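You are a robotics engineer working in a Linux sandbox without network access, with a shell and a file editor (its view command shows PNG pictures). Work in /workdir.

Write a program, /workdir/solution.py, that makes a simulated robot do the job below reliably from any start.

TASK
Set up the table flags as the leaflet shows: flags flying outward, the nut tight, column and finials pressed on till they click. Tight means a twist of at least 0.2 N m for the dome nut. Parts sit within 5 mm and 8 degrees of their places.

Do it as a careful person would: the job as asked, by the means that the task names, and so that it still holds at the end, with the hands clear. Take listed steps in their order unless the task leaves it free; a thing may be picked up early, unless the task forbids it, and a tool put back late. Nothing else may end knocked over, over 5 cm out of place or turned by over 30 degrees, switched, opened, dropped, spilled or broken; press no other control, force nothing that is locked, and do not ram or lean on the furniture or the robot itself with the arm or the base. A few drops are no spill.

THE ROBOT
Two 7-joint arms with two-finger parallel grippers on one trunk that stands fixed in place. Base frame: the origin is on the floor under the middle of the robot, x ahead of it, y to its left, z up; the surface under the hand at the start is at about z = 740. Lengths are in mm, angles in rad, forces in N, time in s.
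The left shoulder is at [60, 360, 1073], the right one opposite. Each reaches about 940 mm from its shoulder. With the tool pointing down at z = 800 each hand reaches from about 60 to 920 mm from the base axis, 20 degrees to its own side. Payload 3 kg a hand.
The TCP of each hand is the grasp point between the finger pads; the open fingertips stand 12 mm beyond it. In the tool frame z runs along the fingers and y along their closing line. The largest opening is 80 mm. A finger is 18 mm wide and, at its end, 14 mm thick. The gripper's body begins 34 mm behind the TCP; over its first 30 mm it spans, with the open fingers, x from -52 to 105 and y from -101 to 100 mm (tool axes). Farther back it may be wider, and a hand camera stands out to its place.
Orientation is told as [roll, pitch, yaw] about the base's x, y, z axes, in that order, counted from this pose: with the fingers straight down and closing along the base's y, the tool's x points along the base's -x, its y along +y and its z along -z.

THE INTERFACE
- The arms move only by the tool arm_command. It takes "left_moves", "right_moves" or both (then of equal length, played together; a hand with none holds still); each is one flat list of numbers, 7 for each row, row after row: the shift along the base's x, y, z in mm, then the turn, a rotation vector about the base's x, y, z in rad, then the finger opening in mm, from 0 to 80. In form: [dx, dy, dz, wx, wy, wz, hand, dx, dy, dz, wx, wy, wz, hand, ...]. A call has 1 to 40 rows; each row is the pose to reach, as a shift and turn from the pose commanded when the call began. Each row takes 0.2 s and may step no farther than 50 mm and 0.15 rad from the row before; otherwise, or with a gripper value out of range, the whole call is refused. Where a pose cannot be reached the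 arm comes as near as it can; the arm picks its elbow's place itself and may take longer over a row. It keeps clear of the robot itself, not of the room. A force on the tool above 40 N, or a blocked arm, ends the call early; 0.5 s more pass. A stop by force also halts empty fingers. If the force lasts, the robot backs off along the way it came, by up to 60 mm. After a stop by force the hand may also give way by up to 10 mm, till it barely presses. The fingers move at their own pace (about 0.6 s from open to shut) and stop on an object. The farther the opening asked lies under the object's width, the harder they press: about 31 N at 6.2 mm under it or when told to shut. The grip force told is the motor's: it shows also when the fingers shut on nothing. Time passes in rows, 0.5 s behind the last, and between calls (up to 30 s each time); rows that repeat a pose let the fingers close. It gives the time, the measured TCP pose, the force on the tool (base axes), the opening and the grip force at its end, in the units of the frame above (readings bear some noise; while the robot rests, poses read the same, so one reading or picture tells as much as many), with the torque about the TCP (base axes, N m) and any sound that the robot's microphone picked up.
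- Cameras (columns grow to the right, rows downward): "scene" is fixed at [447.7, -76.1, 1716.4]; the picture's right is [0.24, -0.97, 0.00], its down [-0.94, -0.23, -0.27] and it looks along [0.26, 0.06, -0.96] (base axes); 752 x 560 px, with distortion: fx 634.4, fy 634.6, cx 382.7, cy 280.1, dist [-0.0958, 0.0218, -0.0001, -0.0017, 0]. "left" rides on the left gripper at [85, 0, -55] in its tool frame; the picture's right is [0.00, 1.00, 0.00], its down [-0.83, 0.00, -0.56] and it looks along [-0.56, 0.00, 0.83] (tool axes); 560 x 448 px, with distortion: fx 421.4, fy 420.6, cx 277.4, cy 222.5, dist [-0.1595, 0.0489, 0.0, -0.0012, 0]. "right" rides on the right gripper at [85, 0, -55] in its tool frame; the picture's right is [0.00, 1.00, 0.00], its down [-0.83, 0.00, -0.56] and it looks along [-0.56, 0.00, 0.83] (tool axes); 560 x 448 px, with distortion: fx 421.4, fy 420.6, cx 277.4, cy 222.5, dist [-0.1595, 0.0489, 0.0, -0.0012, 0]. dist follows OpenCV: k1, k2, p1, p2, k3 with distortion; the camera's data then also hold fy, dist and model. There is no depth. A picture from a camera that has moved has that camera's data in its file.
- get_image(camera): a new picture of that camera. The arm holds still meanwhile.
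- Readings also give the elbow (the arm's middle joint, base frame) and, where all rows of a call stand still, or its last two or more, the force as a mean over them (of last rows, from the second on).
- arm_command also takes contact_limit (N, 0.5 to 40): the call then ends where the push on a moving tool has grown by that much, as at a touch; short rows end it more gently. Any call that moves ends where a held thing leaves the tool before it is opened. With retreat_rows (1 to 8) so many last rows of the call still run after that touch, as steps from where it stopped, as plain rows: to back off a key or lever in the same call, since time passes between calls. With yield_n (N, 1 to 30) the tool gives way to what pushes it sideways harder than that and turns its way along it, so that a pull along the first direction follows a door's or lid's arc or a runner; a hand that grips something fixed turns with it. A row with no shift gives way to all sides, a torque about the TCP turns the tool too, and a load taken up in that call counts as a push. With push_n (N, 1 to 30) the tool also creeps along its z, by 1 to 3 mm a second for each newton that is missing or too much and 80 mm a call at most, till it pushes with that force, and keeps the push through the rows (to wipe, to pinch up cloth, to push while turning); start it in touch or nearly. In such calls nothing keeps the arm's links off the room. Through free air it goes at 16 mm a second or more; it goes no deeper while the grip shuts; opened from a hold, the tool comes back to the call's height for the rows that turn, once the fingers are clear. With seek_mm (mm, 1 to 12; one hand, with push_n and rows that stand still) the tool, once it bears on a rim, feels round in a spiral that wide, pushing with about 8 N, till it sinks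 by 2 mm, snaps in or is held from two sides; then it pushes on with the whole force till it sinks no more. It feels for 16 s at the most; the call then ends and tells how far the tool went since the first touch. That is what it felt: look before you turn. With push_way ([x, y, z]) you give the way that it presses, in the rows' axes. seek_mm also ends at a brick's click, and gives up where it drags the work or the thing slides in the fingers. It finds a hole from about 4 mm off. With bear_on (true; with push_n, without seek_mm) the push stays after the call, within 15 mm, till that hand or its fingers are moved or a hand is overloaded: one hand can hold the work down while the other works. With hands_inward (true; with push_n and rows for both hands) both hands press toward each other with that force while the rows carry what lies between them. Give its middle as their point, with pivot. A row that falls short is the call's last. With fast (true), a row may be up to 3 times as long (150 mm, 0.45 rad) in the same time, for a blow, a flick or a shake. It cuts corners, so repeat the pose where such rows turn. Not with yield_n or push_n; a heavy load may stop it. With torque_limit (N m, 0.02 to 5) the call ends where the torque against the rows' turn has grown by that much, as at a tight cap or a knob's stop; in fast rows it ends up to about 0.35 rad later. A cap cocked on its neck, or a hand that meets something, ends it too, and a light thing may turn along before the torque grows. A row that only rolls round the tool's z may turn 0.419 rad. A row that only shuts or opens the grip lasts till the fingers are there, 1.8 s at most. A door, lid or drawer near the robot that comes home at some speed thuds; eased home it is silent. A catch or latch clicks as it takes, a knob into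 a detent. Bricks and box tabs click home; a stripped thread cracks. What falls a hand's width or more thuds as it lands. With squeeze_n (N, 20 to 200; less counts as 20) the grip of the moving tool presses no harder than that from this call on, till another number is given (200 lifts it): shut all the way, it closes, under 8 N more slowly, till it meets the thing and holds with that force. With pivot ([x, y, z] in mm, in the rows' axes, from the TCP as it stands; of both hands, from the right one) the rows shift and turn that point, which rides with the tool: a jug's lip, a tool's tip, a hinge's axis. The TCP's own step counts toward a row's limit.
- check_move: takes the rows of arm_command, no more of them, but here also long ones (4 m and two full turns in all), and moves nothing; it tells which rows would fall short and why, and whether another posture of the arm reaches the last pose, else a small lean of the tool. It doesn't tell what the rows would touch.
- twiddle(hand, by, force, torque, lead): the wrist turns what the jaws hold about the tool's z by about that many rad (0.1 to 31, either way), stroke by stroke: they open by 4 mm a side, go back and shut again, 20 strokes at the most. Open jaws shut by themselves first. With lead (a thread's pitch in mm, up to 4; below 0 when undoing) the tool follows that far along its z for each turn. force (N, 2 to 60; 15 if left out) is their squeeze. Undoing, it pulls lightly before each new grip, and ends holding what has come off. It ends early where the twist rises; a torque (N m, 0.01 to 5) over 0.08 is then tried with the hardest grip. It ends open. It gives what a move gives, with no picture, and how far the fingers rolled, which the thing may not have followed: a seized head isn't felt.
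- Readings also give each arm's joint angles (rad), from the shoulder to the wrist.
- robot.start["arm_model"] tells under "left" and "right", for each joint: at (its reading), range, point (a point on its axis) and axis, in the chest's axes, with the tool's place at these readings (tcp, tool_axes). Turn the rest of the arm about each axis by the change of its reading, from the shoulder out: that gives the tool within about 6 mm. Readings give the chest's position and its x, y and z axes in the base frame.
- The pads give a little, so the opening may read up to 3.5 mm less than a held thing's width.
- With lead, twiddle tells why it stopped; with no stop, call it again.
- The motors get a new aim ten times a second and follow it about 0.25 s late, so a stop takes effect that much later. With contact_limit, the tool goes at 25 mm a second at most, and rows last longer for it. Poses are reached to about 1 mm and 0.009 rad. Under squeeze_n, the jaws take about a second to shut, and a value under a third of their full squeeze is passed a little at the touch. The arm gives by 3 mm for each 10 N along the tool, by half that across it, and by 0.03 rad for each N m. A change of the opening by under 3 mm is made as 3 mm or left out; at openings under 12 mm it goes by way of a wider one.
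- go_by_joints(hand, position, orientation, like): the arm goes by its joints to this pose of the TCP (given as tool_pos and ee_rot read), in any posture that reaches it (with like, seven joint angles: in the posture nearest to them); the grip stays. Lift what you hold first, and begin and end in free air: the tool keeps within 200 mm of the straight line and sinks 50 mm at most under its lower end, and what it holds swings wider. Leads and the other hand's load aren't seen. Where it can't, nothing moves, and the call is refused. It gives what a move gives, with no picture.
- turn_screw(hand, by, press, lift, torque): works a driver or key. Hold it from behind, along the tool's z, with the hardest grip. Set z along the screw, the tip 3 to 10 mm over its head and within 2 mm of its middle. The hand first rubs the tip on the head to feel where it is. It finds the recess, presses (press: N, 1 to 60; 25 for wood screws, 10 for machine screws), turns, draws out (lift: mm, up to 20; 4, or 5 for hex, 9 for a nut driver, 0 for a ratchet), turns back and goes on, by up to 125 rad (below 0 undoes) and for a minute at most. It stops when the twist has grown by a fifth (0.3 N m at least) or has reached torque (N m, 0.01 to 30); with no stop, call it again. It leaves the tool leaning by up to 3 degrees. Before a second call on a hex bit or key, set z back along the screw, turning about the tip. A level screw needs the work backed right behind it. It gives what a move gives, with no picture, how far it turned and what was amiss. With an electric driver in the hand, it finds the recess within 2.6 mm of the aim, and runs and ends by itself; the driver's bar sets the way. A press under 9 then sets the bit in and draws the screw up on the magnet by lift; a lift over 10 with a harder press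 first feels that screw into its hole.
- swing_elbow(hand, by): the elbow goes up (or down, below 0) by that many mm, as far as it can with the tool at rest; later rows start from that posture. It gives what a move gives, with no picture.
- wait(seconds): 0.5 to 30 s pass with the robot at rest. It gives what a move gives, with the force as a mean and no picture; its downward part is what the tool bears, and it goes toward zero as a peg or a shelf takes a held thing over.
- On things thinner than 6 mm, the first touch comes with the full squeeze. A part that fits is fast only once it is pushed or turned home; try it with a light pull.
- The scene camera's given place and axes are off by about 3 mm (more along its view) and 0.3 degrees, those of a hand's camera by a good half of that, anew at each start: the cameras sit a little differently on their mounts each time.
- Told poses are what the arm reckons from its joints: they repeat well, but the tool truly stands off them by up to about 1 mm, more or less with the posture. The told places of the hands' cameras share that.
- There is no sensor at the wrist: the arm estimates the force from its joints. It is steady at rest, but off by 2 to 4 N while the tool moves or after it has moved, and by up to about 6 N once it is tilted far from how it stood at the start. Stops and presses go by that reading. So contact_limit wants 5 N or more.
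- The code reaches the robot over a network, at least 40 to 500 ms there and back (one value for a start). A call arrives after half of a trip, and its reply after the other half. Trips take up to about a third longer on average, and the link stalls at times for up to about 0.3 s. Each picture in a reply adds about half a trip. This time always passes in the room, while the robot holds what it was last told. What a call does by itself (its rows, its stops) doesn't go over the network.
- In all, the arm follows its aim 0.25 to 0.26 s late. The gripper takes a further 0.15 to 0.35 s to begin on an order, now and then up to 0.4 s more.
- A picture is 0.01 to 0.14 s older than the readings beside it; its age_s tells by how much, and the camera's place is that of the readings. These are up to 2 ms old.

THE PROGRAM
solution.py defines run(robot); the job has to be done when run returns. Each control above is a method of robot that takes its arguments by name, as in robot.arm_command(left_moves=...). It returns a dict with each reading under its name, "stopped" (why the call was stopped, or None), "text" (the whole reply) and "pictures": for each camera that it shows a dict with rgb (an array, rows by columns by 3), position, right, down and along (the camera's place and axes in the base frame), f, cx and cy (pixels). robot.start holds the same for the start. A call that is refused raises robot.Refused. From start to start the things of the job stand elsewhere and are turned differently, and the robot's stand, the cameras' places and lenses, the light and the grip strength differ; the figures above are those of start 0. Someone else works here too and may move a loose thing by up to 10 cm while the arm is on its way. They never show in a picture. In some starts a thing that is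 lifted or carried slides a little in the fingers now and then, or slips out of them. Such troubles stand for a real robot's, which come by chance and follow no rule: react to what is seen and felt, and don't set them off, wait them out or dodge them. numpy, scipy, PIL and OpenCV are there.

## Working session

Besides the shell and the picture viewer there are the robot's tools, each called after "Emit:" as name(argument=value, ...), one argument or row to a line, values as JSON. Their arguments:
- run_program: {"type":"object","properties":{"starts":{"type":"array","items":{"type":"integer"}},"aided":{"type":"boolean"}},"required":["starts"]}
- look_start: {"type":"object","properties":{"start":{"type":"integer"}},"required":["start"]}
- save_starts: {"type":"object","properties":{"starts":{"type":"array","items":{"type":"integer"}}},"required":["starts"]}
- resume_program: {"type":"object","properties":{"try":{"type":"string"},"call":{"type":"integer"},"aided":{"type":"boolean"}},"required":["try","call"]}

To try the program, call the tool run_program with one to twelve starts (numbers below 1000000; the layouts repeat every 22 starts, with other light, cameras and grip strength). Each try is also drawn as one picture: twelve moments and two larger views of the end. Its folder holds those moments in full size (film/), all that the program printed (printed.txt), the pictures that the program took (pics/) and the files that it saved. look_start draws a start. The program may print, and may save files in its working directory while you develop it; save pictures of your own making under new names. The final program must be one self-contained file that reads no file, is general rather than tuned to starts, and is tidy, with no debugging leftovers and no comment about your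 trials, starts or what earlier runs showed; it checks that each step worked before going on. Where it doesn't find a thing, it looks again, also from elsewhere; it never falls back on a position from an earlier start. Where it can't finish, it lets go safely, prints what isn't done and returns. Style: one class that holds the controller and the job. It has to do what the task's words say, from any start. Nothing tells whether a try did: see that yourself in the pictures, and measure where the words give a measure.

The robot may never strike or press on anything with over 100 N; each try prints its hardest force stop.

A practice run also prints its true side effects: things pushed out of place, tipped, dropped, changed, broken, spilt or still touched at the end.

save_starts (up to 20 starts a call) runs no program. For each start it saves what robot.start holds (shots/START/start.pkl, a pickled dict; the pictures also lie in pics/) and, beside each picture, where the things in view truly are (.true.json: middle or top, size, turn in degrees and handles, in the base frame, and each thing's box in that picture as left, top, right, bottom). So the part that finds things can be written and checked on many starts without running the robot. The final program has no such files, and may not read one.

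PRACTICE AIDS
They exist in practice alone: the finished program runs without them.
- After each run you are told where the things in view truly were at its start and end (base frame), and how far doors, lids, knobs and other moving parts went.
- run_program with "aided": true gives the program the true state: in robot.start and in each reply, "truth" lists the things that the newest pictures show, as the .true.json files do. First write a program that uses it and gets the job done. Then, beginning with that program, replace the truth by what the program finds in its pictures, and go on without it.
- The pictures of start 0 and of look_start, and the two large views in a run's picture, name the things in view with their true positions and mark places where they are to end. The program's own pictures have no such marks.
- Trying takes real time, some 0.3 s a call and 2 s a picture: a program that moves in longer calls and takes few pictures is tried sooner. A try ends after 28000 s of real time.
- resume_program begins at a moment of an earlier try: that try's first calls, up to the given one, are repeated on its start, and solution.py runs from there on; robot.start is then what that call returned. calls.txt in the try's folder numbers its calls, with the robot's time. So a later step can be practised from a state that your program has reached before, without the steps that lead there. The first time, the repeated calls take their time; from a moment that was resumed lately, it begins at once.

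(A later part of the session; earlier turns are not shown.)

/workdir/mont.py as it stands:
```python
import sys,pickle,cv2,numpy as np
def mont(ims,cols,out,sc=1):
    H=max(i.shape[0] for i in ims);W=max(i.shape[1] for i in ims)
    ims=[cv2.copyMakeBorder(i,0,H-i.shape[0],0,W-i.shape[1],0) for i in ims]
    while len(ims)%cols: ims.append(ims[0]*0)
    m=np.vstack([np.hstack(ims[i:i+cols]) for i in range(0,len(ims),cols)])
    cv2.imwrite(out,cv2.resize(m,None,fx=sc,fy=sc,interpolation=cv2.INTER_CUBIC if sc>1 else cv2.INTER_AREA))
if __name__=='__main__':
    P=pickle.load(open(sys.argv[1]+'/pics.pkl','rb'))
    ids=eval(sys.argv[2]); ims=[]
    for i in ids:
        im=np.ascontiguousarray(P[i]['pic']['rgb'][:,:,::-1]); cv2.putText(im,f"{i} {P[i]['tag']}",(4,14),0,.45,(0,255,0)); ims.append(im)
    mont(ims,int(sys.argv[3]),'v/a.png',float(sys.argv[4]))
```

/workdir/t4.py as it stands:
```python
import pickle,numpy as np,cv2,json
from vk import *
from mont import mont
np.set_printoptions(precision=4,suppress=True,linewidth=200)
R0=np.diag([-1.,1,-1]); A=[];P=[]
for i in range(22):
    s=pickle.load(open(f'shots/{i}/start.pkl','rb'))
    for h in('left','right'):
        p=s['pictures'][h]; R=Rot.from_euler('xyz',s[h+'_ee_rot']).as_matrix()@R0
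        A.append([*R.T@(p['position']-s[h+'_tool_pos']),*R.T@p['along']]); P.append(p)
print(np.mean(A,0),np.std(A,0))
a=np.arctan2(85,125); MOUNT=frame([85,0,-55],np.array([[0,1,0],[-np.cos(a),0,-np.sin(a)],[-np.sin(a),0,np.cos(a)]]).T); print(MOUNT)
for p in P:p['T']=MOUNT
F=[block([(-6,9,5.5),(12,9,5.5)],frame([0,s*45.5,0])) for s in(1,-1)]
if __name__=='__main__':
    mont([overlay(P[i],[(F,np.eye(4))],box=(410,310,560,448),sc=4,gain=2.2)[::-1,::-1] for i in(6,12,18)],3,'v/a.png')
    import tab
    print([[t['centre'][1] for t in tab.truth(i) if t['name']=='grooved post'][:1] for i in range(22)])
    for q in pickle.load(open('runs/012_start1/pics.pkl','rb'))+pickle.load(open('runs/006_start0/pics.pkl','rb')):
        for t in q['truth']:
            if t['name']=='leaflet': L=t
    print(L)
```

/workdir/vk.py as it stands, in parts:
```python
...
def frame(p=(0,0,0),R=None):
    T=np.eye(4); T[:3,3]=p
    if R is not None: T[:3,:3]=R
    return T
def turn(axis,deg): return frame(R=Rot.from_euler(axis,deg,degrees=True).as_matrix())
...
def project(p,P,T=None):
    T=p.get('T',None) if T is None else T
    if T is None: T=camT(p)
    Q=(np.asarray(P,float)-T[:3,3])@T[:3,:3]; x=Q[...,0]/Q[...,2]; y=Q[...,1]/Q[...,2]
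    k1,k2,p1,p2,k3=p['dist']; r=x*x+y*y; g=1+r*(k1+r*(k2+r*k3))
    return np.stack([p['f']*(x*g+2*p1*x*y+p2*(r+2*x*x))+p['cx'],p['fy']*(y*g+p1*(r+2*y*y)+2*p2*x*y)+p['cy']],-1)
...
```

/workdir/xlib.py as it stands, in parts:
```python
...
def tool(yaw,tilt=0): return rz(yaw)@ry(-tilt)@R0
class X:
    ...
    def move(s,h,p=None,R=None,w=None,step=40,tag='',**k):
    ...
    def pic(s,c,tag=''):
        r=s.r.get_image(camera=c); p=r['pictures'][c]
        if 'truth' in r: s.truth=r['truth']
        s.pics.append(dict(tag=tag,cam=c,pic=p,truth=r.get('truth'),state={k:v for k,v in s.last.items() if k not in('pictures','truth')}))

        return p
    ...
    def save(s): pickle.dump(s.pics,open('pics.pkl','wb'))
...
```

View /workdir/v/a.png

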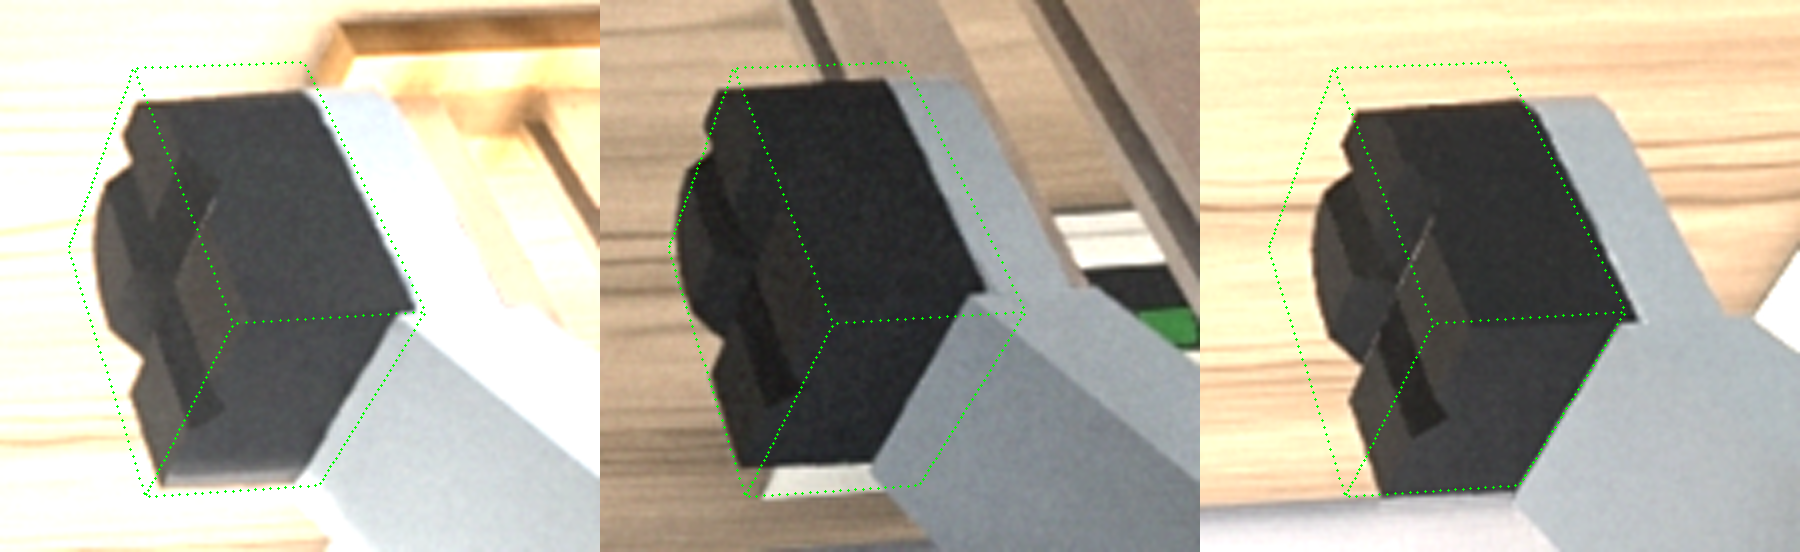

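```bash
cd /workdir; cat > t5.py <<'E'
from t4 import *
from scipy.optimize import minimize,least_squares
from scipy.ndimage import map_coordinates
# edges of the +y pad at full opening, ordered so that the dark side is the same for all
E=np.array([[[9,42,10],[9,49.5,10]],[[9,51,8.5],[9,51,-4]],[[7,50,-5.5],[-7,50,-5.5]],[[-9,49,-5.5],[-9,42,-5.5]]],float)
u=np.linspace(0,1,12)[:,None]
def pts(E):
    Q=np.concatenate([a+(b-a)*u for a,b in E]); D=np.repeat(E[:,1]-E[:,0],12,0)
    return np.r_[Q,Q*[1,-1,1]],np.r_[D,-D*[1,-1,1]]
def cam(d): return frame(d[:3])@MOUNT@turn('z',d[3])
def geo(p,E,d):
    Q,D=pts(E); uv=project(p,Q,cam(d)); t=project(p,Q+D*.01,cam(d))-uv; n=np.c_[t[:,1],-t[:,0]]; return uv,n/np.linalg.norm(n,axis=1)[:,None]
G=[cv2.GaussianBlur(np.sqrt(p['rgb'].mean(2)+10),(0,0),.8) for p in P]
def step(g,uv,n,r=1):
    f=lambda q:map_coordinates(g,[q[...,1],q[...,0]],order=1,mode='nearest')
    return f(uv+n*r)-f(uv-n*r)
Ds=[]
for p,g in zip(P,G):
    uv,n=geo(p,E,np.zeros(4)); Q,_=pts(E)
    grid=np.mgrid[-3.6:3.7:.4,-3.6:3.7:.4,-3.6:3.7:.4].reshape(3,-1).T
    s=np.tanh(step(g,project(p,Q[None]-grid[:,None],MOUNT),n,2)/2).mean(1); Ds.append([*grid[s.argmax()],0])
Ds=np.array(Ds)
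for it in range(5):
    obs=[]
    for p,g,d in zip(P,G,Ds):
        uv,n=geo(p,E,d); s=np.arange(-3,3.01,.1); v=step(g,uv[:,None]+n[:,None]*s[:,None],n[:,None]); w=np.maximum(v-.6*v.max(1)[:,None],0)+1e-9
        obs.append((uv+n*((w*s).sum(1)/w.sum(1))[:,None],n,np.clip(v.max(1),0,1)))
    def mk(e):
        F=E.copy(); F[0,:,2]+=e[0:2]; F[1,:,1]+=e[2:4]; F[2,:,1]+=e[4:6]; F[3,:,2]+=e[6:8]; return F
    def res(i,E,d): o,n,w=obs[i]; return ((project(P[i],pts(E)[0],cam(d))-o)*n).sum(1)*w
    r=least_squares(lambda x:np.concatenate([res(i,mk(x[:8]),x[8+4*i:12+4*i]) for i in range(44)]+[x[8:].reshape(-1,4).mean(0)[:3]*100]),np.r_[np.zeros(8),Ds.ravel()],loss='soft_l1',f_scale=.3,max_nfev=4)
    E=mk(r.x[:8]);Ds=r.x[8:].reshape(-1,4); print(np.median(abs(r.fun)),Ds.mean(0),Ds.std(0))
print(E.round(2).tolist()); print(Ds[:6]); print(np.abs(r.fun[:-3]).reshape(44,-1).mean(1).round(2))
E
time python3 t5.py
```

```text
[ 85.2527   0.0703 -54.712   -0.5623   0.0003   0.8269] [0.6442 0.7596 0.1983 0.001  0.0012 0.0007]
[[  0.      -0.8269  -0.5623  85.    ]
 [  1.       0.       0.       0.    ]
 [  0.      -0.5623   0.8269 -55.    ]
 [  0.       0.       0.       1.    ]]
0.27197113672049145 [ 2.308   0.2931 -1.4557 -0.0024] [1.2463 1.2969 1.4544 0.1146]
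0.1765407992956883 [ 2.2976  0.292  -1.4379  0.0238] [1.3143 1.2713 1.5023 0.1139]
0.17604979305490517 [ 2.2976  0.292  -1.4379  0.0238] [1.3143 1.2713 1.5023 0.1139]
0.17604979305490517 [ 2.2976  0.292  -1.4379  0.0238] [1.3143 1.2713 1.5023 0.1139]
0.17604979305490517 [ 2.2976  0.292  -1.4379  0.0238] [1.3143 1.2713 1.5023 0.1139]
[[[9.0, 42.0, 9.88], [9.0, 49.5, 10.06]], [[9.0, 50.92, 8.5], [9.0, 50.95, -4.0]], [[7.0, 49.95, -5.5], [-7.0, 49.94, -5.5]], [[-9.0, 49.0, -5.56], [-9.0, 42.0, -5.41]]]
[[ 2.7065 -0.8649 -3.7269 -0.1105]
 [ 3.052  -0.5455  0.118   0.1027]
 [ 2.1602  1.4167 -1.1112  0.0657]
 [ 2.8712  0.1795 -0.5085  0.0302]
 [ 3.225   0.3051 -0.807  -0.1489]
 [ 0.8352  0.2292 -0.7895  0.2762]]
[0.24 0.2  0.18 0.11 0.37 0.2  0.4  0.23 0.13 0.92 0.19 0.17 0.13 0.15 0.51 0.19 0.17 0.6  0.73 0.48 0.17 0.16 0.44 0.44 0.45 0.17 0.21 1.07 0.94 0.45 0.14 0.18 0.14 0.28 0.17 0.17 0.19 0.16 0.29
 0.19 0.15 0.15 0.19 0.39]
real	0m13.207s
user	0m13.860s
sys	0m1.012s
```

```bash
cd /workdir; sed -i 's/\[\[9,51,8.5\],\[9,51,-4\]\],\[\[7,50,-5.5\],\[-7,50,-5.5\]\]/[[9,49.5,8.5],[9,49.5,-4]],[[7,48.6,-5.5],[-7,48.6,-5.5]]/; s/\[9,49.5,10\]/[9,48,10]/; s/\[-9,49,-5.5\]/[-9,47.5,-5.5]/; s/max_nfev=4/max_nfev=12/' t5.py; python3 t5.py | tail -14
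```

```text
0.10331218780104276 [0.0857 0.1447 0.1631 0.0186] [1.3813 1.193  1.5728 0.125 ]
0.10250243449523076 [-0.0023  0.1443  0.0002  0.0133] [1.3901 1.2028 1.5857 0.1468]
0.10557561101813759 [0.0003 0.1443 0.0003 0.0135] [1.3897 1.2018 1.5877 0.1463]
0.10530772174228774 [0.0003 0.1443 0.0003 0.0135] [1.3897 1.2016 1.5879 0.1461]
0.10525951706448787 [0.0003 0.1443 0.0003 0.0135] [1.3897 1.2015 1.5879 0.146 ]
[[[9.0, 42.0, 9.39], [9.0, 48.0, 9.55]], [[9.0, 49.28, 8.5], [9.0, 49.36, -4.0]], [[7.0, 48.34, -5.5], [-7.0, 48.33, -5.5]], [[-9.0, 47.5, -5.32], [-9.0, 42.0, -5.16]]]
[[ 0.1889 -0.8088 -2.1127 -0.1218]
 [ 0.5459 -0.5273  1.6463  0.0859]
 [-0.309   1.3937  0.4335  0.0626]
 [ 0.3722  0.1718  1.0495  0.0303]
 [ 0.7261  0.4117  0.7066 -0.1886]
 [-1.5957  0.2235  0.7728  0.2801]]
[0.16 0.16 0.12 0.08 0.12 0.15 0.4  0.16 0.12 0.85 0.2  0.12 0.11 0.09 0.14 0.14 0.09 0.17 0.11 0.14 0.15 0.11 0.12 0.11 0.49 0.11 0.13 0.11 0.86 0.12 0.12 0.1  0.15 0.17 0.14 0.09 0.18 0.11 0.24
 0.15 0.11 0.09 0.14 0.11]
```

```bash
cd /workdir; mkdir -p src; cat > src/a_head.py <<'E'
"""Sets up the table flag stand as its leaflet shows.

Lengths are in mm, angles in degrees unless a name says otherwise, and poses are 4x4 matrices
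in the robot's base frame. Things are found by fitting their shapes to the edges in pictures.
"""
from itertools import product
from types import SimpleNamespace as Record

import cv2
import numpy as np
from numpy.linalg import inv, norm
from scipy.spatial.transform import Rotation

TABLE = 740.0
HANDS = ("left", "right")
SIDE = {"left": 1, "right": -1}
UP = np.array([0.0, 0.0, 1.0])
SAME = np.eye(4)


def shift(x=0.0, y=0.0, z=0.0):
    pose = np.eye(4)
    pose[:3, 3] = x, y, z
    return pose


def turn(x=0.0, y=0.0, z=0.0):
    """The turn by a rotation vector."""
    return motion([0, 0, 0, x, y, z])


def motion(six):
    """Poses from rows of a shift and a rotation vector."""
    six = np.asarray(six, float)
    pose = np.tile(SAME, six.shape[:-1] + (1, 1))
    pose[..., :3, :3] = Rotation.from_rotvec(six[..., 3:], degrees=True).as_matrix()
    pose[..., :3, 3] = six[..., :3]
    return pose


def rotation_vector(pose):
    return Rotation.from_matrix(pose[..., :3, :3]).as_rotvec(degrees=True)


def carry(pose, points):
    return np.asarray(points, float) @ pose[:3, :3].T + pose[:3, 3]


def heading(vector):
    return np.degrees(np.arctan2(vector[1], vector[0]))


def wrap(angle):
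    return (angle + 180) % 360 - 180


def unit(vectors):
    return vectors / np.maximum(norm(vectors, axis=-1, keepdims=True), 1e-9)


def grid(**spans):
    """All small motions with the named coordinates within (reach, step)."""
    axes = []
    for name in ("x", "y", "z", "rx", "ry", "rz"):
        reach, step = spans.get(name, (0, 1))
        axes.append(np.arange(-round(reach / step), round(reach / step) + 1) * float(step))
    return np.stack(np.meshgrid(*axes, indexing="ij"), -1).reshape(-1, 6)


# The hand: the tool pointing down, the camera's mount, and the straight edges of an open pad.
DOWN = turn(y=180)
MOUNT = shift(85, 0, -55) @ turn(y=-34.216) @ turn(z=90)
PAD_EDGES = np.array([[[9, 42, 9.39], [9, 48, 9.55]], [[9, 49.28, 8.5], [9, 49.36, -4]],
                      [[7, 48.34, -5.5], [-7, 48.33, -5.5]], [[-9, 47.5, -5.32], [-9, 42, -5.16]]])

# The kit: where parts sit on the base, whose front is its -y side, and on the holders.
COLUMN_SEAT = shift(0, 12, 18)
YOKE_SEAT = shift(0, 12, 63)
NUT_SEAT = shift(0, 12, 75)
SIGN_SEAT = shift(0, -33, 18)
POLE_SEAT = {h: YOKE_SEAT @ turn(z=90 + 90 * SIDE[h]) @ shift(44.8, 0, 5.6) @ turn(y=12) for h in HANDS}
POLE_LENGTH, COLLAR_TOP, POLE_SHOULDER = 190.0, 100.0, 178.0
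HOLDER_SOCKET = {h: shift(45 * SIDE[h], 48, 12) for h in HANDS}
HOLDER_PIN = {h: shift(50 * SIDE[h], -5, 12) @ turn(z=90 + 90 * SIDE[h]) for h in HANDS}
HOLDER_SLOT = shift(0, -52, 12)


class FlagStandJob:
    """The controller of the two arms and the job that they do."""

    def __init__(self, robot):
        self.robot = robot
        self.reading = robot.start
        self.opening = {h: 80.0 for h in HANDS}
        self.offset = {h: np.zeros(3) for h in HANDS}  # from told tool places to the cameras' frame
        self.mount = {h: MOUNT for h in HANDS}
        self.table_colour = {}
        self.held = {h: None for h in HANDS}
        self.heard = ""
        self.things = self.make_things()

E
cat > src/b_shapes.py <<'E'
    # ------------------------------------------------------------------ shapes

    @staticmethod
    def solid(rings, pose=SAME, colour=None):
        """A convex solid through a stack of rings of points, with its faces and edges."""
        rings = carry(pose, rings)
        levels, n = rings.shape[:2]
        corners = rings.reshape(-1, 3)
        sides = list(product(range(levels - 1), range(n)))
        quads = [(k * n + i, k * n + (i + 1) % n, (k + 1) * n + (i + 1) % n, (k + 1) * n + i) for k, i in sides]
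        quads += [tuple(k * n + j * n // 4 + n // 8 for j in range(4)) for k in (0, levels - 1)]
        quads = corners[np.array(quads)]
        normals = unit(np.cross(quads[:, 2] - quads[:, 0], quads[:, 3] - quads[:, 1]))
        normals *= np.sign(((quads[:, 0] - corners.mean(0)) * normals).sum(1))[:, None]
        edges = [(k * n + i, (k + 1) * n + i, k * n + i, k * n + (i - 1) % n) for k, i in sides]
        edges += [(k * n + i, k * n + (i + 1) % n, (k - 1) * n + i if k else len(sides),
                   k * n + i if k < levels - 1 else len(sides) + 1) for k, i in product(range(levels), range(n))]
        edges = np.array(edges)
        return Record(corners=corners, quads=quads, normals=normals, levels=(normals * quads[:, 0]).sum(1),
                      edges=edges, sharp=(normals[edges[:, 2]] * normals[edges[:, 3]]).sum(1) < 0.8,
                      middle=corners.mean(0), radius=norm(corners - corners.mean(0), axis=1).max(), colour=colour)

    def block(self, levels, pose=SAME, colour=None):
        """A stack of rectangles, each given as (z, half length, half width)."""
        return self.solid([[(a, b, z), (-a, b, z), (-a, -b, z), (a, -b, z)] for z, a, b in levels], pose, colour)

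    def lathe(self, levels, pose=SAME, colour=None):
        """A stack of circles, each given as (z, radius)."""
        a = np.radians(np.arange(0, 360, 15))
        return self.solid([np.c_[r * np.cos(a), r * np.sin(a), np.full(len(a), z)] for z, r in levels], pose, colour)

    def plate(self, height, half_length, half_width, radius, colour):
        """A plate with round corners."""
        a = np.radians(np.concatenate([np.linspace(0, 90, 6) + 90 * k for k in range(4)]))
        centres = np.repeat([(1, 1), (-1, 1), (-1, -1), (1, -1)], 6, 0) * [half_length - radius, half_width - radius]
        ring = centres + radius * np.c_[np.cos(a), np.sin(a)]
        return self.solid([np.c_[ring, np.full(len(a), z)] for z in (0, height)], colour=colour)

    @staticmethod
    def skin(solid, gap):
        """Points spread over a solid's surface."""
        points = []
        for a, b, c, d in solid.quads:
            u = np.linspace(0, 1, int(norm(b - a) / gap) + 2)[:, None, None]
            v = np.linspace(0, 1, int(norm(d - a) / gap) + 2)[None, :, None]
            points.append(((a + u * (b - a)) * (1 - v) + (d + u * (c - d)) * v).reshape(-1, 3))
        points = np.concatenate(points)
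        return points[np.unique(np.round(points / (0.6 * gap)), axis=0, return_index=True)[1]]

    def make_things(self):
        block, lathe = self.block, self.lathe
        socket = [turn(z=a) @ shift(44, 0, 1.7) @ turn(y=12) for a in (0, 180)]
        shapes = {
            "base": [self.plate(17.6, 85, 50, 8, "grey"),
                     block([(0, 5, 5), (12, 5, 5), (14, 3.5, 3.5)], COLUMN_SEAT),
                     block([(0, 44.5, 7.5), (11, 44.5, 7.5)], SIGN_SEAT, "gold")],
            "column": [block([(0, 10, 10), (45, 10, 10)]),
                       block([(45, 5, 5), (53, 5, 5), (55, 3.5, 3.5)], colour="grey"),
                       lathe([(55, 3), (65, 3), (66, 2)], colour="grey")],
            "yoke": [block([(0, 38, 10), (12, 38, 10)], colour="gold"), block([(11, 5.3, 5.3), (12.05, 5.3, 5.3)])]
                    + [lathe([(0, 8), (38, 8)], pose, "gold") for pose in socket],
            "nut": [lathe([(0, 12.8), (11, 12.8)]), lathe([(11, 12.8), (18, 8.5), (19.6, 1)], colour="grey")],
            "sign": [block([(0, 40, 3), (36, 40, 3)], colour="pale")],
            "leaflet": [block([(0, 210, 96.5), (265, 210, 1)], colour="pale")]}
        for hand, colour in zip(HANDS, ("blue", "red")):
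            shapes[hand + " finial"] = [lathe([(0, 7), (13, 7), (15.5, 4.3)], colour="gold"),
                                        lathe([(15.5, 4.3), (20, 7), (31, 0.8)], colour="gold")]
            shapes[hand + " pole"] = [lathe([(0, 3), (POLE_SHOULDER, 3)]), lathe([(POLE_SHOULDER, 2), (189.6, 2)]),
                                      lathe([(88, 6.5), (COLLAR_TOP, 6.5)], colour="gold")]
            shapes[hand + " flag"] = [lathe([(0, 6), (75, 6)], colour=colour),
                                      block([(0, 55, 1), (75, 55, 1)], shift(61), colour)]
            shapes[hand + " holder"] = [block([(0, 75, 70), (12, 75, 70)], colour="beech"),
                                        lathe([(0, 11), (24, 11)], HOLDER_SOCKET[hand]),
                                        lathe([(0, 2.5), (35, 2.5)], HOLDER_PIN[hand])]
        shapes["left holder"] += [block([(0, 30, 2.5), (10, 30, 2.5)], HOLDER_SLOT @ shift(y=y)) for y in (-6, 6)]
        things = {}
        for name, solids in shapes.items():
            skins = [self.skin(s, np.clip(s.radius / 12, 3, 14)) for s in solids]
            points = np.concatenate(skins)
            middle = (points.min(0) + points.max(0)) / 2
            things[name] = Record(name=name, kind=name.split()[-1], solids=solids, skins=skins, points=points,
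                                  middle=middle, radius=norm(points - middle, axis=1).max(),
                                  pose=None, grip=None, fitted=False)
        return things

    @staticmethod
    def hidden(solids, points, eye):
        """Which of the points the solids hide from the eye."""
        result = np.zeros(len(points), bool)
        rays = unit(points - eye)
        for solid in solids:
            near = ~result & (norm(np.cross(rays, solid.middle - eye), axis=1) < solid.radius)
            if near.any():
                a = points[near] @ solid.normals.T - solid.levels + 0.04
                b = eye @ solid.normals.T - solid.levels + 0.04
                t = a / np.where(a == b, 1e-9, a - b)
                result[near] = ~((a > 0) & (b > 0)).any(1) & (np.where(a > 0, t, 0).max(1) < np.where(b > 0, t, 1).min(1))
        return result

    def outline(self, solids, eye, gap):
        """Points on the edges that show from the eye, with their directions and weights."""
        starts, spans = [], []
        for solid in solids:
            front = solid.normals @ eye > solid.levels
            one, other = front[solid.edges[:, 2]], front[solid.edges[:, 3]]
            edges = solid.edges[(one != other) | (solid.sharp & one)]
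            starts.append(solid.corners[edges[:, 0]])
            spans.append(solid.corners[edges[:, 1]] - starts[-1])
        starts, spans = np.concatenate(starts), np.concatenate(spans)
        seen = norm(np.cross(spans, unit(starts - eye)), axis=1) / gap
        counts = np.maximum(1, np.round(seen)).astype(int)
        edge = np.repeat(np.arange(len(counts)), counts)
        along = (np.arange(len(edge)) - (np.cumsum(counts) - counts)[edge] + 0.5) / counts[edge]
        points = starts[edge] + spans[edge] * along[:, None]
        keep = ~self.hidden(solids, points, eye)
        return points[keep], unit(spans)[edge][keep], (seen / counts)[edge][keep]

E
cat > dev_collect.py <<'E'
def run(robot):
    x=X(robot); L,R='left','right'
    rng=np.random.default_rng(int(robot.start['left_tool_pos'][0]*10))
    try:
        for h,s in((L,1),(R,-1)):
            x.move(h,[*x.pose(h)[0][:2],1090]); x.move(h,[380,360*s,1090])
        x.pic('scene','survey')
        for h,s in((L,1),(R,-1)):
            for p,t in(([510,300*s,1090],-10),([510,60*s,1090],-10),([690,200*s,1080],-5)):
                x.move(h,p,tool(0,t)); x.pic(h,'survey')
            x.move(h,[380,360*s,1090],tool(0))
        allt=[]
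        for q in x.pics:
            for t in q['truth']:
                if not any(o['name']==t['name'] and o['centre']==t['centre'] for o in allt): allt.append(t)
        for h,s in((L,1),(R,-1)):
            for t in allt:
                c=np.array(t['centre'])
                if t['name'] in('square column','dome nut','spear finial','two socket yoke') and c[1]*s>0 and c[0]<620:
                    yaw=rng.uniform(-25,25)
                    if min(np.linalg.norm(c[:2]-o['centre'][:2]) for o in allt if o['name']=='flag pole')<170: continue
                    x.move(h,[c[0],c[1],1000],tool(yaw),w=50)
                    x.move(h,[c[0]-15,c[1]+30,850]); x.pic(h,t['name'])
                    x.move(h,[c[0],c[1]-10,c[2]+60]); x.pic(h,t['name'])
                    x.move(h,[c[0],c[1],1000])
            x.move(h,[380,360*s,1090],tool(0))
    finally: x.save()
E
cat xlib.py dev_collect.py > solution.py
```

```text
(no output)
```

Emit:
run_program(
  starts=[22,25,27,29,33,36],
  aided=true,
)

```text
start 22: the program ran to its end; ended at 68 s after 33 calls; force stops 0; side effects: none; picture: runs/013_start22/film.png
truly, at the start (base frame, mm): flag stand base middle [743.0, -61.0, 756.0], turned -142.0 degrees; two socket yoke middle [632.0, -236.0, 760.0], turned -66.0 degrees; flag pole middle [808.0, 89.0, 847.0], turned -101.0 degrees; blue flag middle [764.0, 150.0, 789.0], turned 79.0 degrees; flag pole middle [822.0, -203.0, 847.0], turned -85.0 degrees; red flag middle [772.0, -256.0, 789.0], turned -85.0 degrees; welcome sign middle [717.0, 154.0, 770.0], turned -101.0 degrees; square column middle [526.0, 90.0, 773.0], turned 148.0 degrees; dome nut middle [621.0, 159.0, 750.0], turned 22.0 degrees; spear finial middle [634.0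, 97.0, 755.0], turned -100.0 degrees; spear finial middle [571.0, -263.0, 755.0], turned 167.0 degrees; flag holder middle [777.0, -250.0, 763.0], turned -85.0 degrees; flag holder middle [768.0, 144.0, 763.0], turned -101.0 degrees; thumb nut middle [655.0, 480.0, 748.0], turned 180.0 degrees
truly, at the end (base frame, mm): flag stand base middle [743.0, -61.0, 756.0], turned -142.0 degrees; two socket yoke middle [632.0, -236.0, 760.0], turned -66.0 degrees; flag pole middle [808.0, 89.0, 847.0], turned -101.0 degrees; blue flag middle [764.0, 150.0, 789.0], turned 79.0 degrees; flag pole middle [822.0, -203.0, 847.0], turned -85.0 degrees; red flag middle [772.0, -256.0, 789.0], turned -85.0 degrees; welcome sign middle [717.0, 154.0, 770.0], turned -101.0 degrees; square column middle [526.0, 90.0, 773.0], turned 148.0 degrees; dome nut middle [621.0, 159.0, 750.0], turned 22.0 degrees; spear finial middle [634.0, 97.0, 755.0], turned -100.0 degrees; spear finial middle [571.0, -263.0, 755.0], turned 167.0 degrees

start 25: the program ran to its end; ended at 68 s after 33 calls; force stops 0; side effects: none; picture: runs/013_start25/film.png
truly, at the start (base frame, mm): flag stand base middle [818.0, 112.0, 756.0], turned -21.0 degrees; two socket yoke middle [913.0, 305.0, 760.0], turned -103.0 degrees; flag pole middle [822.0, 359.0, 847.0], turned -57.0 degrees; blue flag middle [748.0, 374.0, 789.0], turned 123.0 degrees; flag pole middle [782.0, -36.0, 847.0], turned -81.0 degrees; red flag middle [736.0, -91.0, 789.0], turned -81.0 degrees; welcome sign middle [711.0, 344.0, 770.0], turned -57.0 degrees; square column middle [621.0, 205.0, 773.0], turned -58.0 degrees; dome nut middle [610.0, 88.0, 750.0], turned 108.0 degrees; spear finial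 middle [675.0, 188.0, 755.0], turned -56.0 degrees; spear finial middle [614.0, 161.0, 755.0], turned -168.0 degrees; flag holder middle [740.0, -86.0, 763.0], turned -81.0 degrees; flag holder middle [755.0, 372.0, 763.0], turned -57.0 degrees
truly, at the end (base frame, mm): flag stand base middle [818.0, 112.0, 756.0], turned -21.0 degrees; two socket yoke middle [913.0, 305.0, 760.0], turned -103.0 degrees; flag pole middle [822.0, 359.0, 847.0], turned -57.0 degrees; blue flag middle [748.0, 374.0, 789.0], turned 123.0 degrees; flag pole middle [782.0, -36.0, 847.0], turned -81.0 degrees; red flag middle [736.0, -91.0, 789.0], turned -81.0 degrees; welcome sign middle [711.0, 344.0, 770.0], turned -57.0 degrees; square column middle [621.0, 205.0, 773.0], turned -58.0 degrees; dome nut middle [610.0, 88.0, 750.0], turned 108.0 degrees; spear finial middle [675.0, 188.0, 755.0], turned -56.0 degrees; spear finial middle [614.0, 161.0, 755.0], turned -168.0 degrees

start 27: the program ran to its end; ended at 71 s after 39 calls; force stops 0; side effects: none; picture: runs/013_start27/film.png
truly, at the start (base frame, mm): flag stand base middle [776.0, -31.0, 756.0], turned -180.0 degrees; two socket yoke middle [590.0, 120.0, 760.0], turned 112.0 degrees; flag pole middle [798.0, 145.0, 847.0], turned -87.0 degrees; blue flag middle [741.0, 194.0, 789.0], turned 93.0 degrees; flag pole middle [797.0, -209.0, 847.0], turned -77.0 degrees; red flag middle [755.0, -267.0, 789.0], turned -77.0 degrees; welcome sign middle [694.0, 187.0, 770.0], turned -87.0 degrees; square column middle [893.0, 91.0, 773.0], turned 139.0 degrees; dome nut middle [603.0, -136.0, 750.0], turned 81.0 degrees; spear finial middle [899.0, 148.0, 755.0], turned 69.0 degrees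; spear finial middle [541.0, -109.0, 755.0], turned 7.0 degrees; flag holder middle [759.0, -261.0, 763.0], turned -77.0 degrees; flag holder middle [746.0, 189.0, 763.0], turned -87.0 degrees; grooved post middle [775.0, 481.0, 834.0], turned -90.0 degrees; thumb nut middle [655.0, 480.0, 748.0], turned 180.0 degrees; grooved post middle [775.0, 546.0, 834.0], turned -90.0 degrees
truly, at the end (base frame, mm): flag stand base middle [776.0, -31.0, 756.0], turned -180.0 degrees; two socket yoke middle [590.0, 120.0, 760.0], turned 112.0 degrees; flag pole middle [798.0, 145.0, 847.0], turned -87.0 degrees; blue flag middle [741.0, 194.0, 789.0], turned 93.0 degrees; flag pole middle [797.0, -209.0, 847.0], turned -77.0 degrees; red flag middle [755.0, -267.0, 789.0], turned -77.0 degrees; welcome sign middle [694.0, 187.0, 770.0], turned -87.0 degrees; square column middle [893.0, 91.0, 773.0], turned 139.0 degrees; dome nut middle [603.0, -136.0, 750.0], turned 81.0 degrees; spear finial middle [899.0, 148.0, 755.0], turned 69.0 degrees; spear finial middle [541.0, -109.0, 755.0], turned 7.0 degrees

start 29: the program ran to its end; ended at 62 s after 33 calls; force stops 0; side effects: none; picture: runs/013_start29/film.png
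truly, at the start (base frame, mm): flag stand base middle [727.0, 16.0, 756.0], turned -90.0 degrees; two socket yoke middle [587.0, 58.0, 760.0], turned -30.0 degrees; flag pole middle [769.0, 210.0, 847.0], turned -97.0 degrees; blue flag middle [721.0, 268.0, 789.0], turned 83.0 degrees; flag pole middle [823.0, -143.0, 847.0], turned -73.0 degrees; red flag middle [785.0, -204.0, 789.0], turned -73.0 degrees; welcome sign middle [674.0, 268.0, 770.0], turned -97.0 degrees; square column middle [669.0, 379.0, 773.0], turned 56.0 degrees; dome nut middle [825.0, 46.0, 750.0], turned 99.0 degrees; spear finial middle [584.0, 151.0, 755.0], turned 6.0 degrees; spear finial middle [634.0, -254.0, 755.0], turned -140.0 degrees; flag holder middle [788.0, -198.0, 763.0], turned -73.0 degrees; flag holder middle [725.0, 262.0, 763.0], turned -97.0 degrees; grooved post middle [775.0, 581.0, 834.0], turned -90.0 degrees; thumb nut middle [655.0, 580.0, 748.0], turned -180.0 degrees; grooved post middle [775.0, 646.0, 834.0], turned -90.0 degrees
truly, at the end (base frame, mm): flag stand base middle [727.0, 16.0, 756.0], turned -90.0 degrees; two socket yoke middle [587.0, 58.0, 760.0], turned -30.0 degrees; flag pole middle [769.0, 210.0, 847.0], turned -97.0 degrees; blue flag middle [721.0, 268.0, 789.0], turned 83.0 degrees; flag pole middle [823.0, -143.0, 847.0], turned -73.0 degrees; red flag middle [785.0, -204.0, 789.0], turned -73.0 degrees; welcome sign middle [674.0, 268.0, 770.0], turned -97.0 degrees; square column middle [669.0, 379.0, 773.0], turned 56.0 degrees; dome nut middle [825.0, 46.0, 750.0], turned 99.0 degrees; spear finial middle [584.0, 151.0, 755.0], turned 6.0 degrees; spear finial middle [634.0, -254.0, 755.0], turned -140.0 degrees

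start 33: the program ran to its end; ended at 67 s after 39 calls; force stops 0; side effects: none; picture: runs/013_start33/film.png
truly, at the start (base frame, mm): flag stand base middle [738.0, 19.0, 756.0], turned -90.0 degrees; two socket yoke middle [575.0, 101.0, 760.0], turned 92.0 degrees; flag pole middle [736.0, 234.0, 847.0], turned -77.0 degrees; blue flag middle [671.0, 272.0, 789.0], turned 103.0 degrees; flag pole middle [814.0, -127.0, 847.0], turned -90.0 degrees; red flag middle [760.0, -174.0, 789.0], turned -90.0 degrees; welcome sign middle [627.0, 257.0, 770.0], turned -77.0 degrees; square column middle [555.0, 199.0, 773.0], turned -69.0 degrees; dome nut middle [646.0, 94.0, 750.0], turned -89.0 degrees; spear finial middle [576.0, -78.0, 755.0], turned 176.0 degrees; spear finial middle [823.0, 86.0, 755.0], turned 102.0 degrees; flag holder middle [677.0, 269.0, 763.0], turned -77.0 degrees; flag holder middle [765.0, -169.0, 763.0], turned -90.0 degrees; thumb nut middle [655.0, 580.0, 748.0], turned -180.0 degrees; grooved post middle [775.0, 581.0, 834.0], turned -90.0 degrees; leaflet middle [1014.0, -32.0, 873.0], turned -101.0 degrees
truly, at the end (base frame, mm): flag stand base middle [738.0, 19.0, 756.0], turned -90.0 degrees; two socket yoke middle [575.0, 101.0, 760.0], turned 92.0 degrees; flag pole middle [736.0, 234.0, 847.0], turned -77.0 degrees; blue flag middle [671.0, 272.0, 789.0], turned 103.0 degrees; flag pole middle [814.0, -127.0, 847.0], turned -90.0 degrees; red flag middle [760.0, -174.0, 789.0], turned -90.0 degrees; welcome sign middle [627.0, 257.0, 770.0], turned -77.0 degrees; square column middle [555.0, 199.0, 773.0], turned -69.0 degrees; dome nut middle [646.0, 94.0, 750.0], turned -89.0 degrees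; spear finial middle [576.0, -78.0, 755.0], turned 176.0 degrees; spear finial middle [823.0, 86.0, 755.0], turned 102.0 degrees

start 36: the program ran to its end; ended at 67 s after 33 calls; force stops 0; side effects: none; picture: runs/013_start36/film.png
truly, at the start (base frame, mm): flag stand base middle [738.0, -10.0, 756.0], turned -90.0 degrees; two socket yoke middle [589.0, 23.0, 760.0], turned -80.0 degrees; flag pole middle [812.0, 155.0, 847.0], turned -111.0 degrees; blue flag middle [780.0, 224.0, 789.0], turned 69.0 degrees; flag pole middle [794.0, -195.0, 847.0], turned -94.0 degrees; red flag middle [736.0, -238.0, 789.0], turned -94.0 degrees; welcome sign middle [734.0, 236.0, 770.0], turned -111.0 degrees; square column middle [884.0, 10.0, 773.0], turned -92.0 degrees; dome nut middle [596.0, -274.0, 750.0], turned -102.0 degrees; spear finial middle [666.0, 90.0, 755.0], turned -90.0 degrees; spear finial middle [819.0, 23.0, 755.0], turned -14.0 degrees; flag holder middle [742.0, -234.0, 763.0], turned -94.0 degrees; flag holder middle [783.0, 217.0, 763.0], turned -111.0 degrees; grooved post middle [775.0, 531.0, 834.0], turned -90.0 degrees
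truly, at the end (base frame, mm): flag stand base middle [738.0, -10.0, 756.0], turned -90.0 degrees; two socket yoke middle [589.0, 23.0, 760.0], turned -80.0 degrees; flag pole middle [812.0, 155.0, 847.0], turned -111.0 degrees; blue flag middle [780.0, 224.0, 789.0], turned 69.0 degrees; flag pole middle [794.0, -195.0, 847.0], turned -94.0 degrees; red flag middle [736.0, -238.0, 789.0], turned -94.0 degrees; welcome sign middle [734.0, 236.0, 770.0], turned -111.0 degrees; square column middle [884.0, 10.0, 773.0], turned -92.0 degrees; dome nut middle [596.0, -274.0, 750.0], turned -102.0 degrees; spear finial middle [666.0, 90.0, 755.0], turned -90.0 degrees; spear finial middle [819.0, 23.0, 755.0], turned -14.0 degrees
```

```bash
cd /workdir; ls runs; d=$(ls -d runs/*start27); python3 mont.py $d "range(12)" 4 .62
```

```text
003_start3
004_start0
005_start0
006_start0
007_start0
008_start0
009_start0
010_start0
011_start0
012_start1
013_start22
013_start25
013_start27
013_start29
013_start33
013_start36
```

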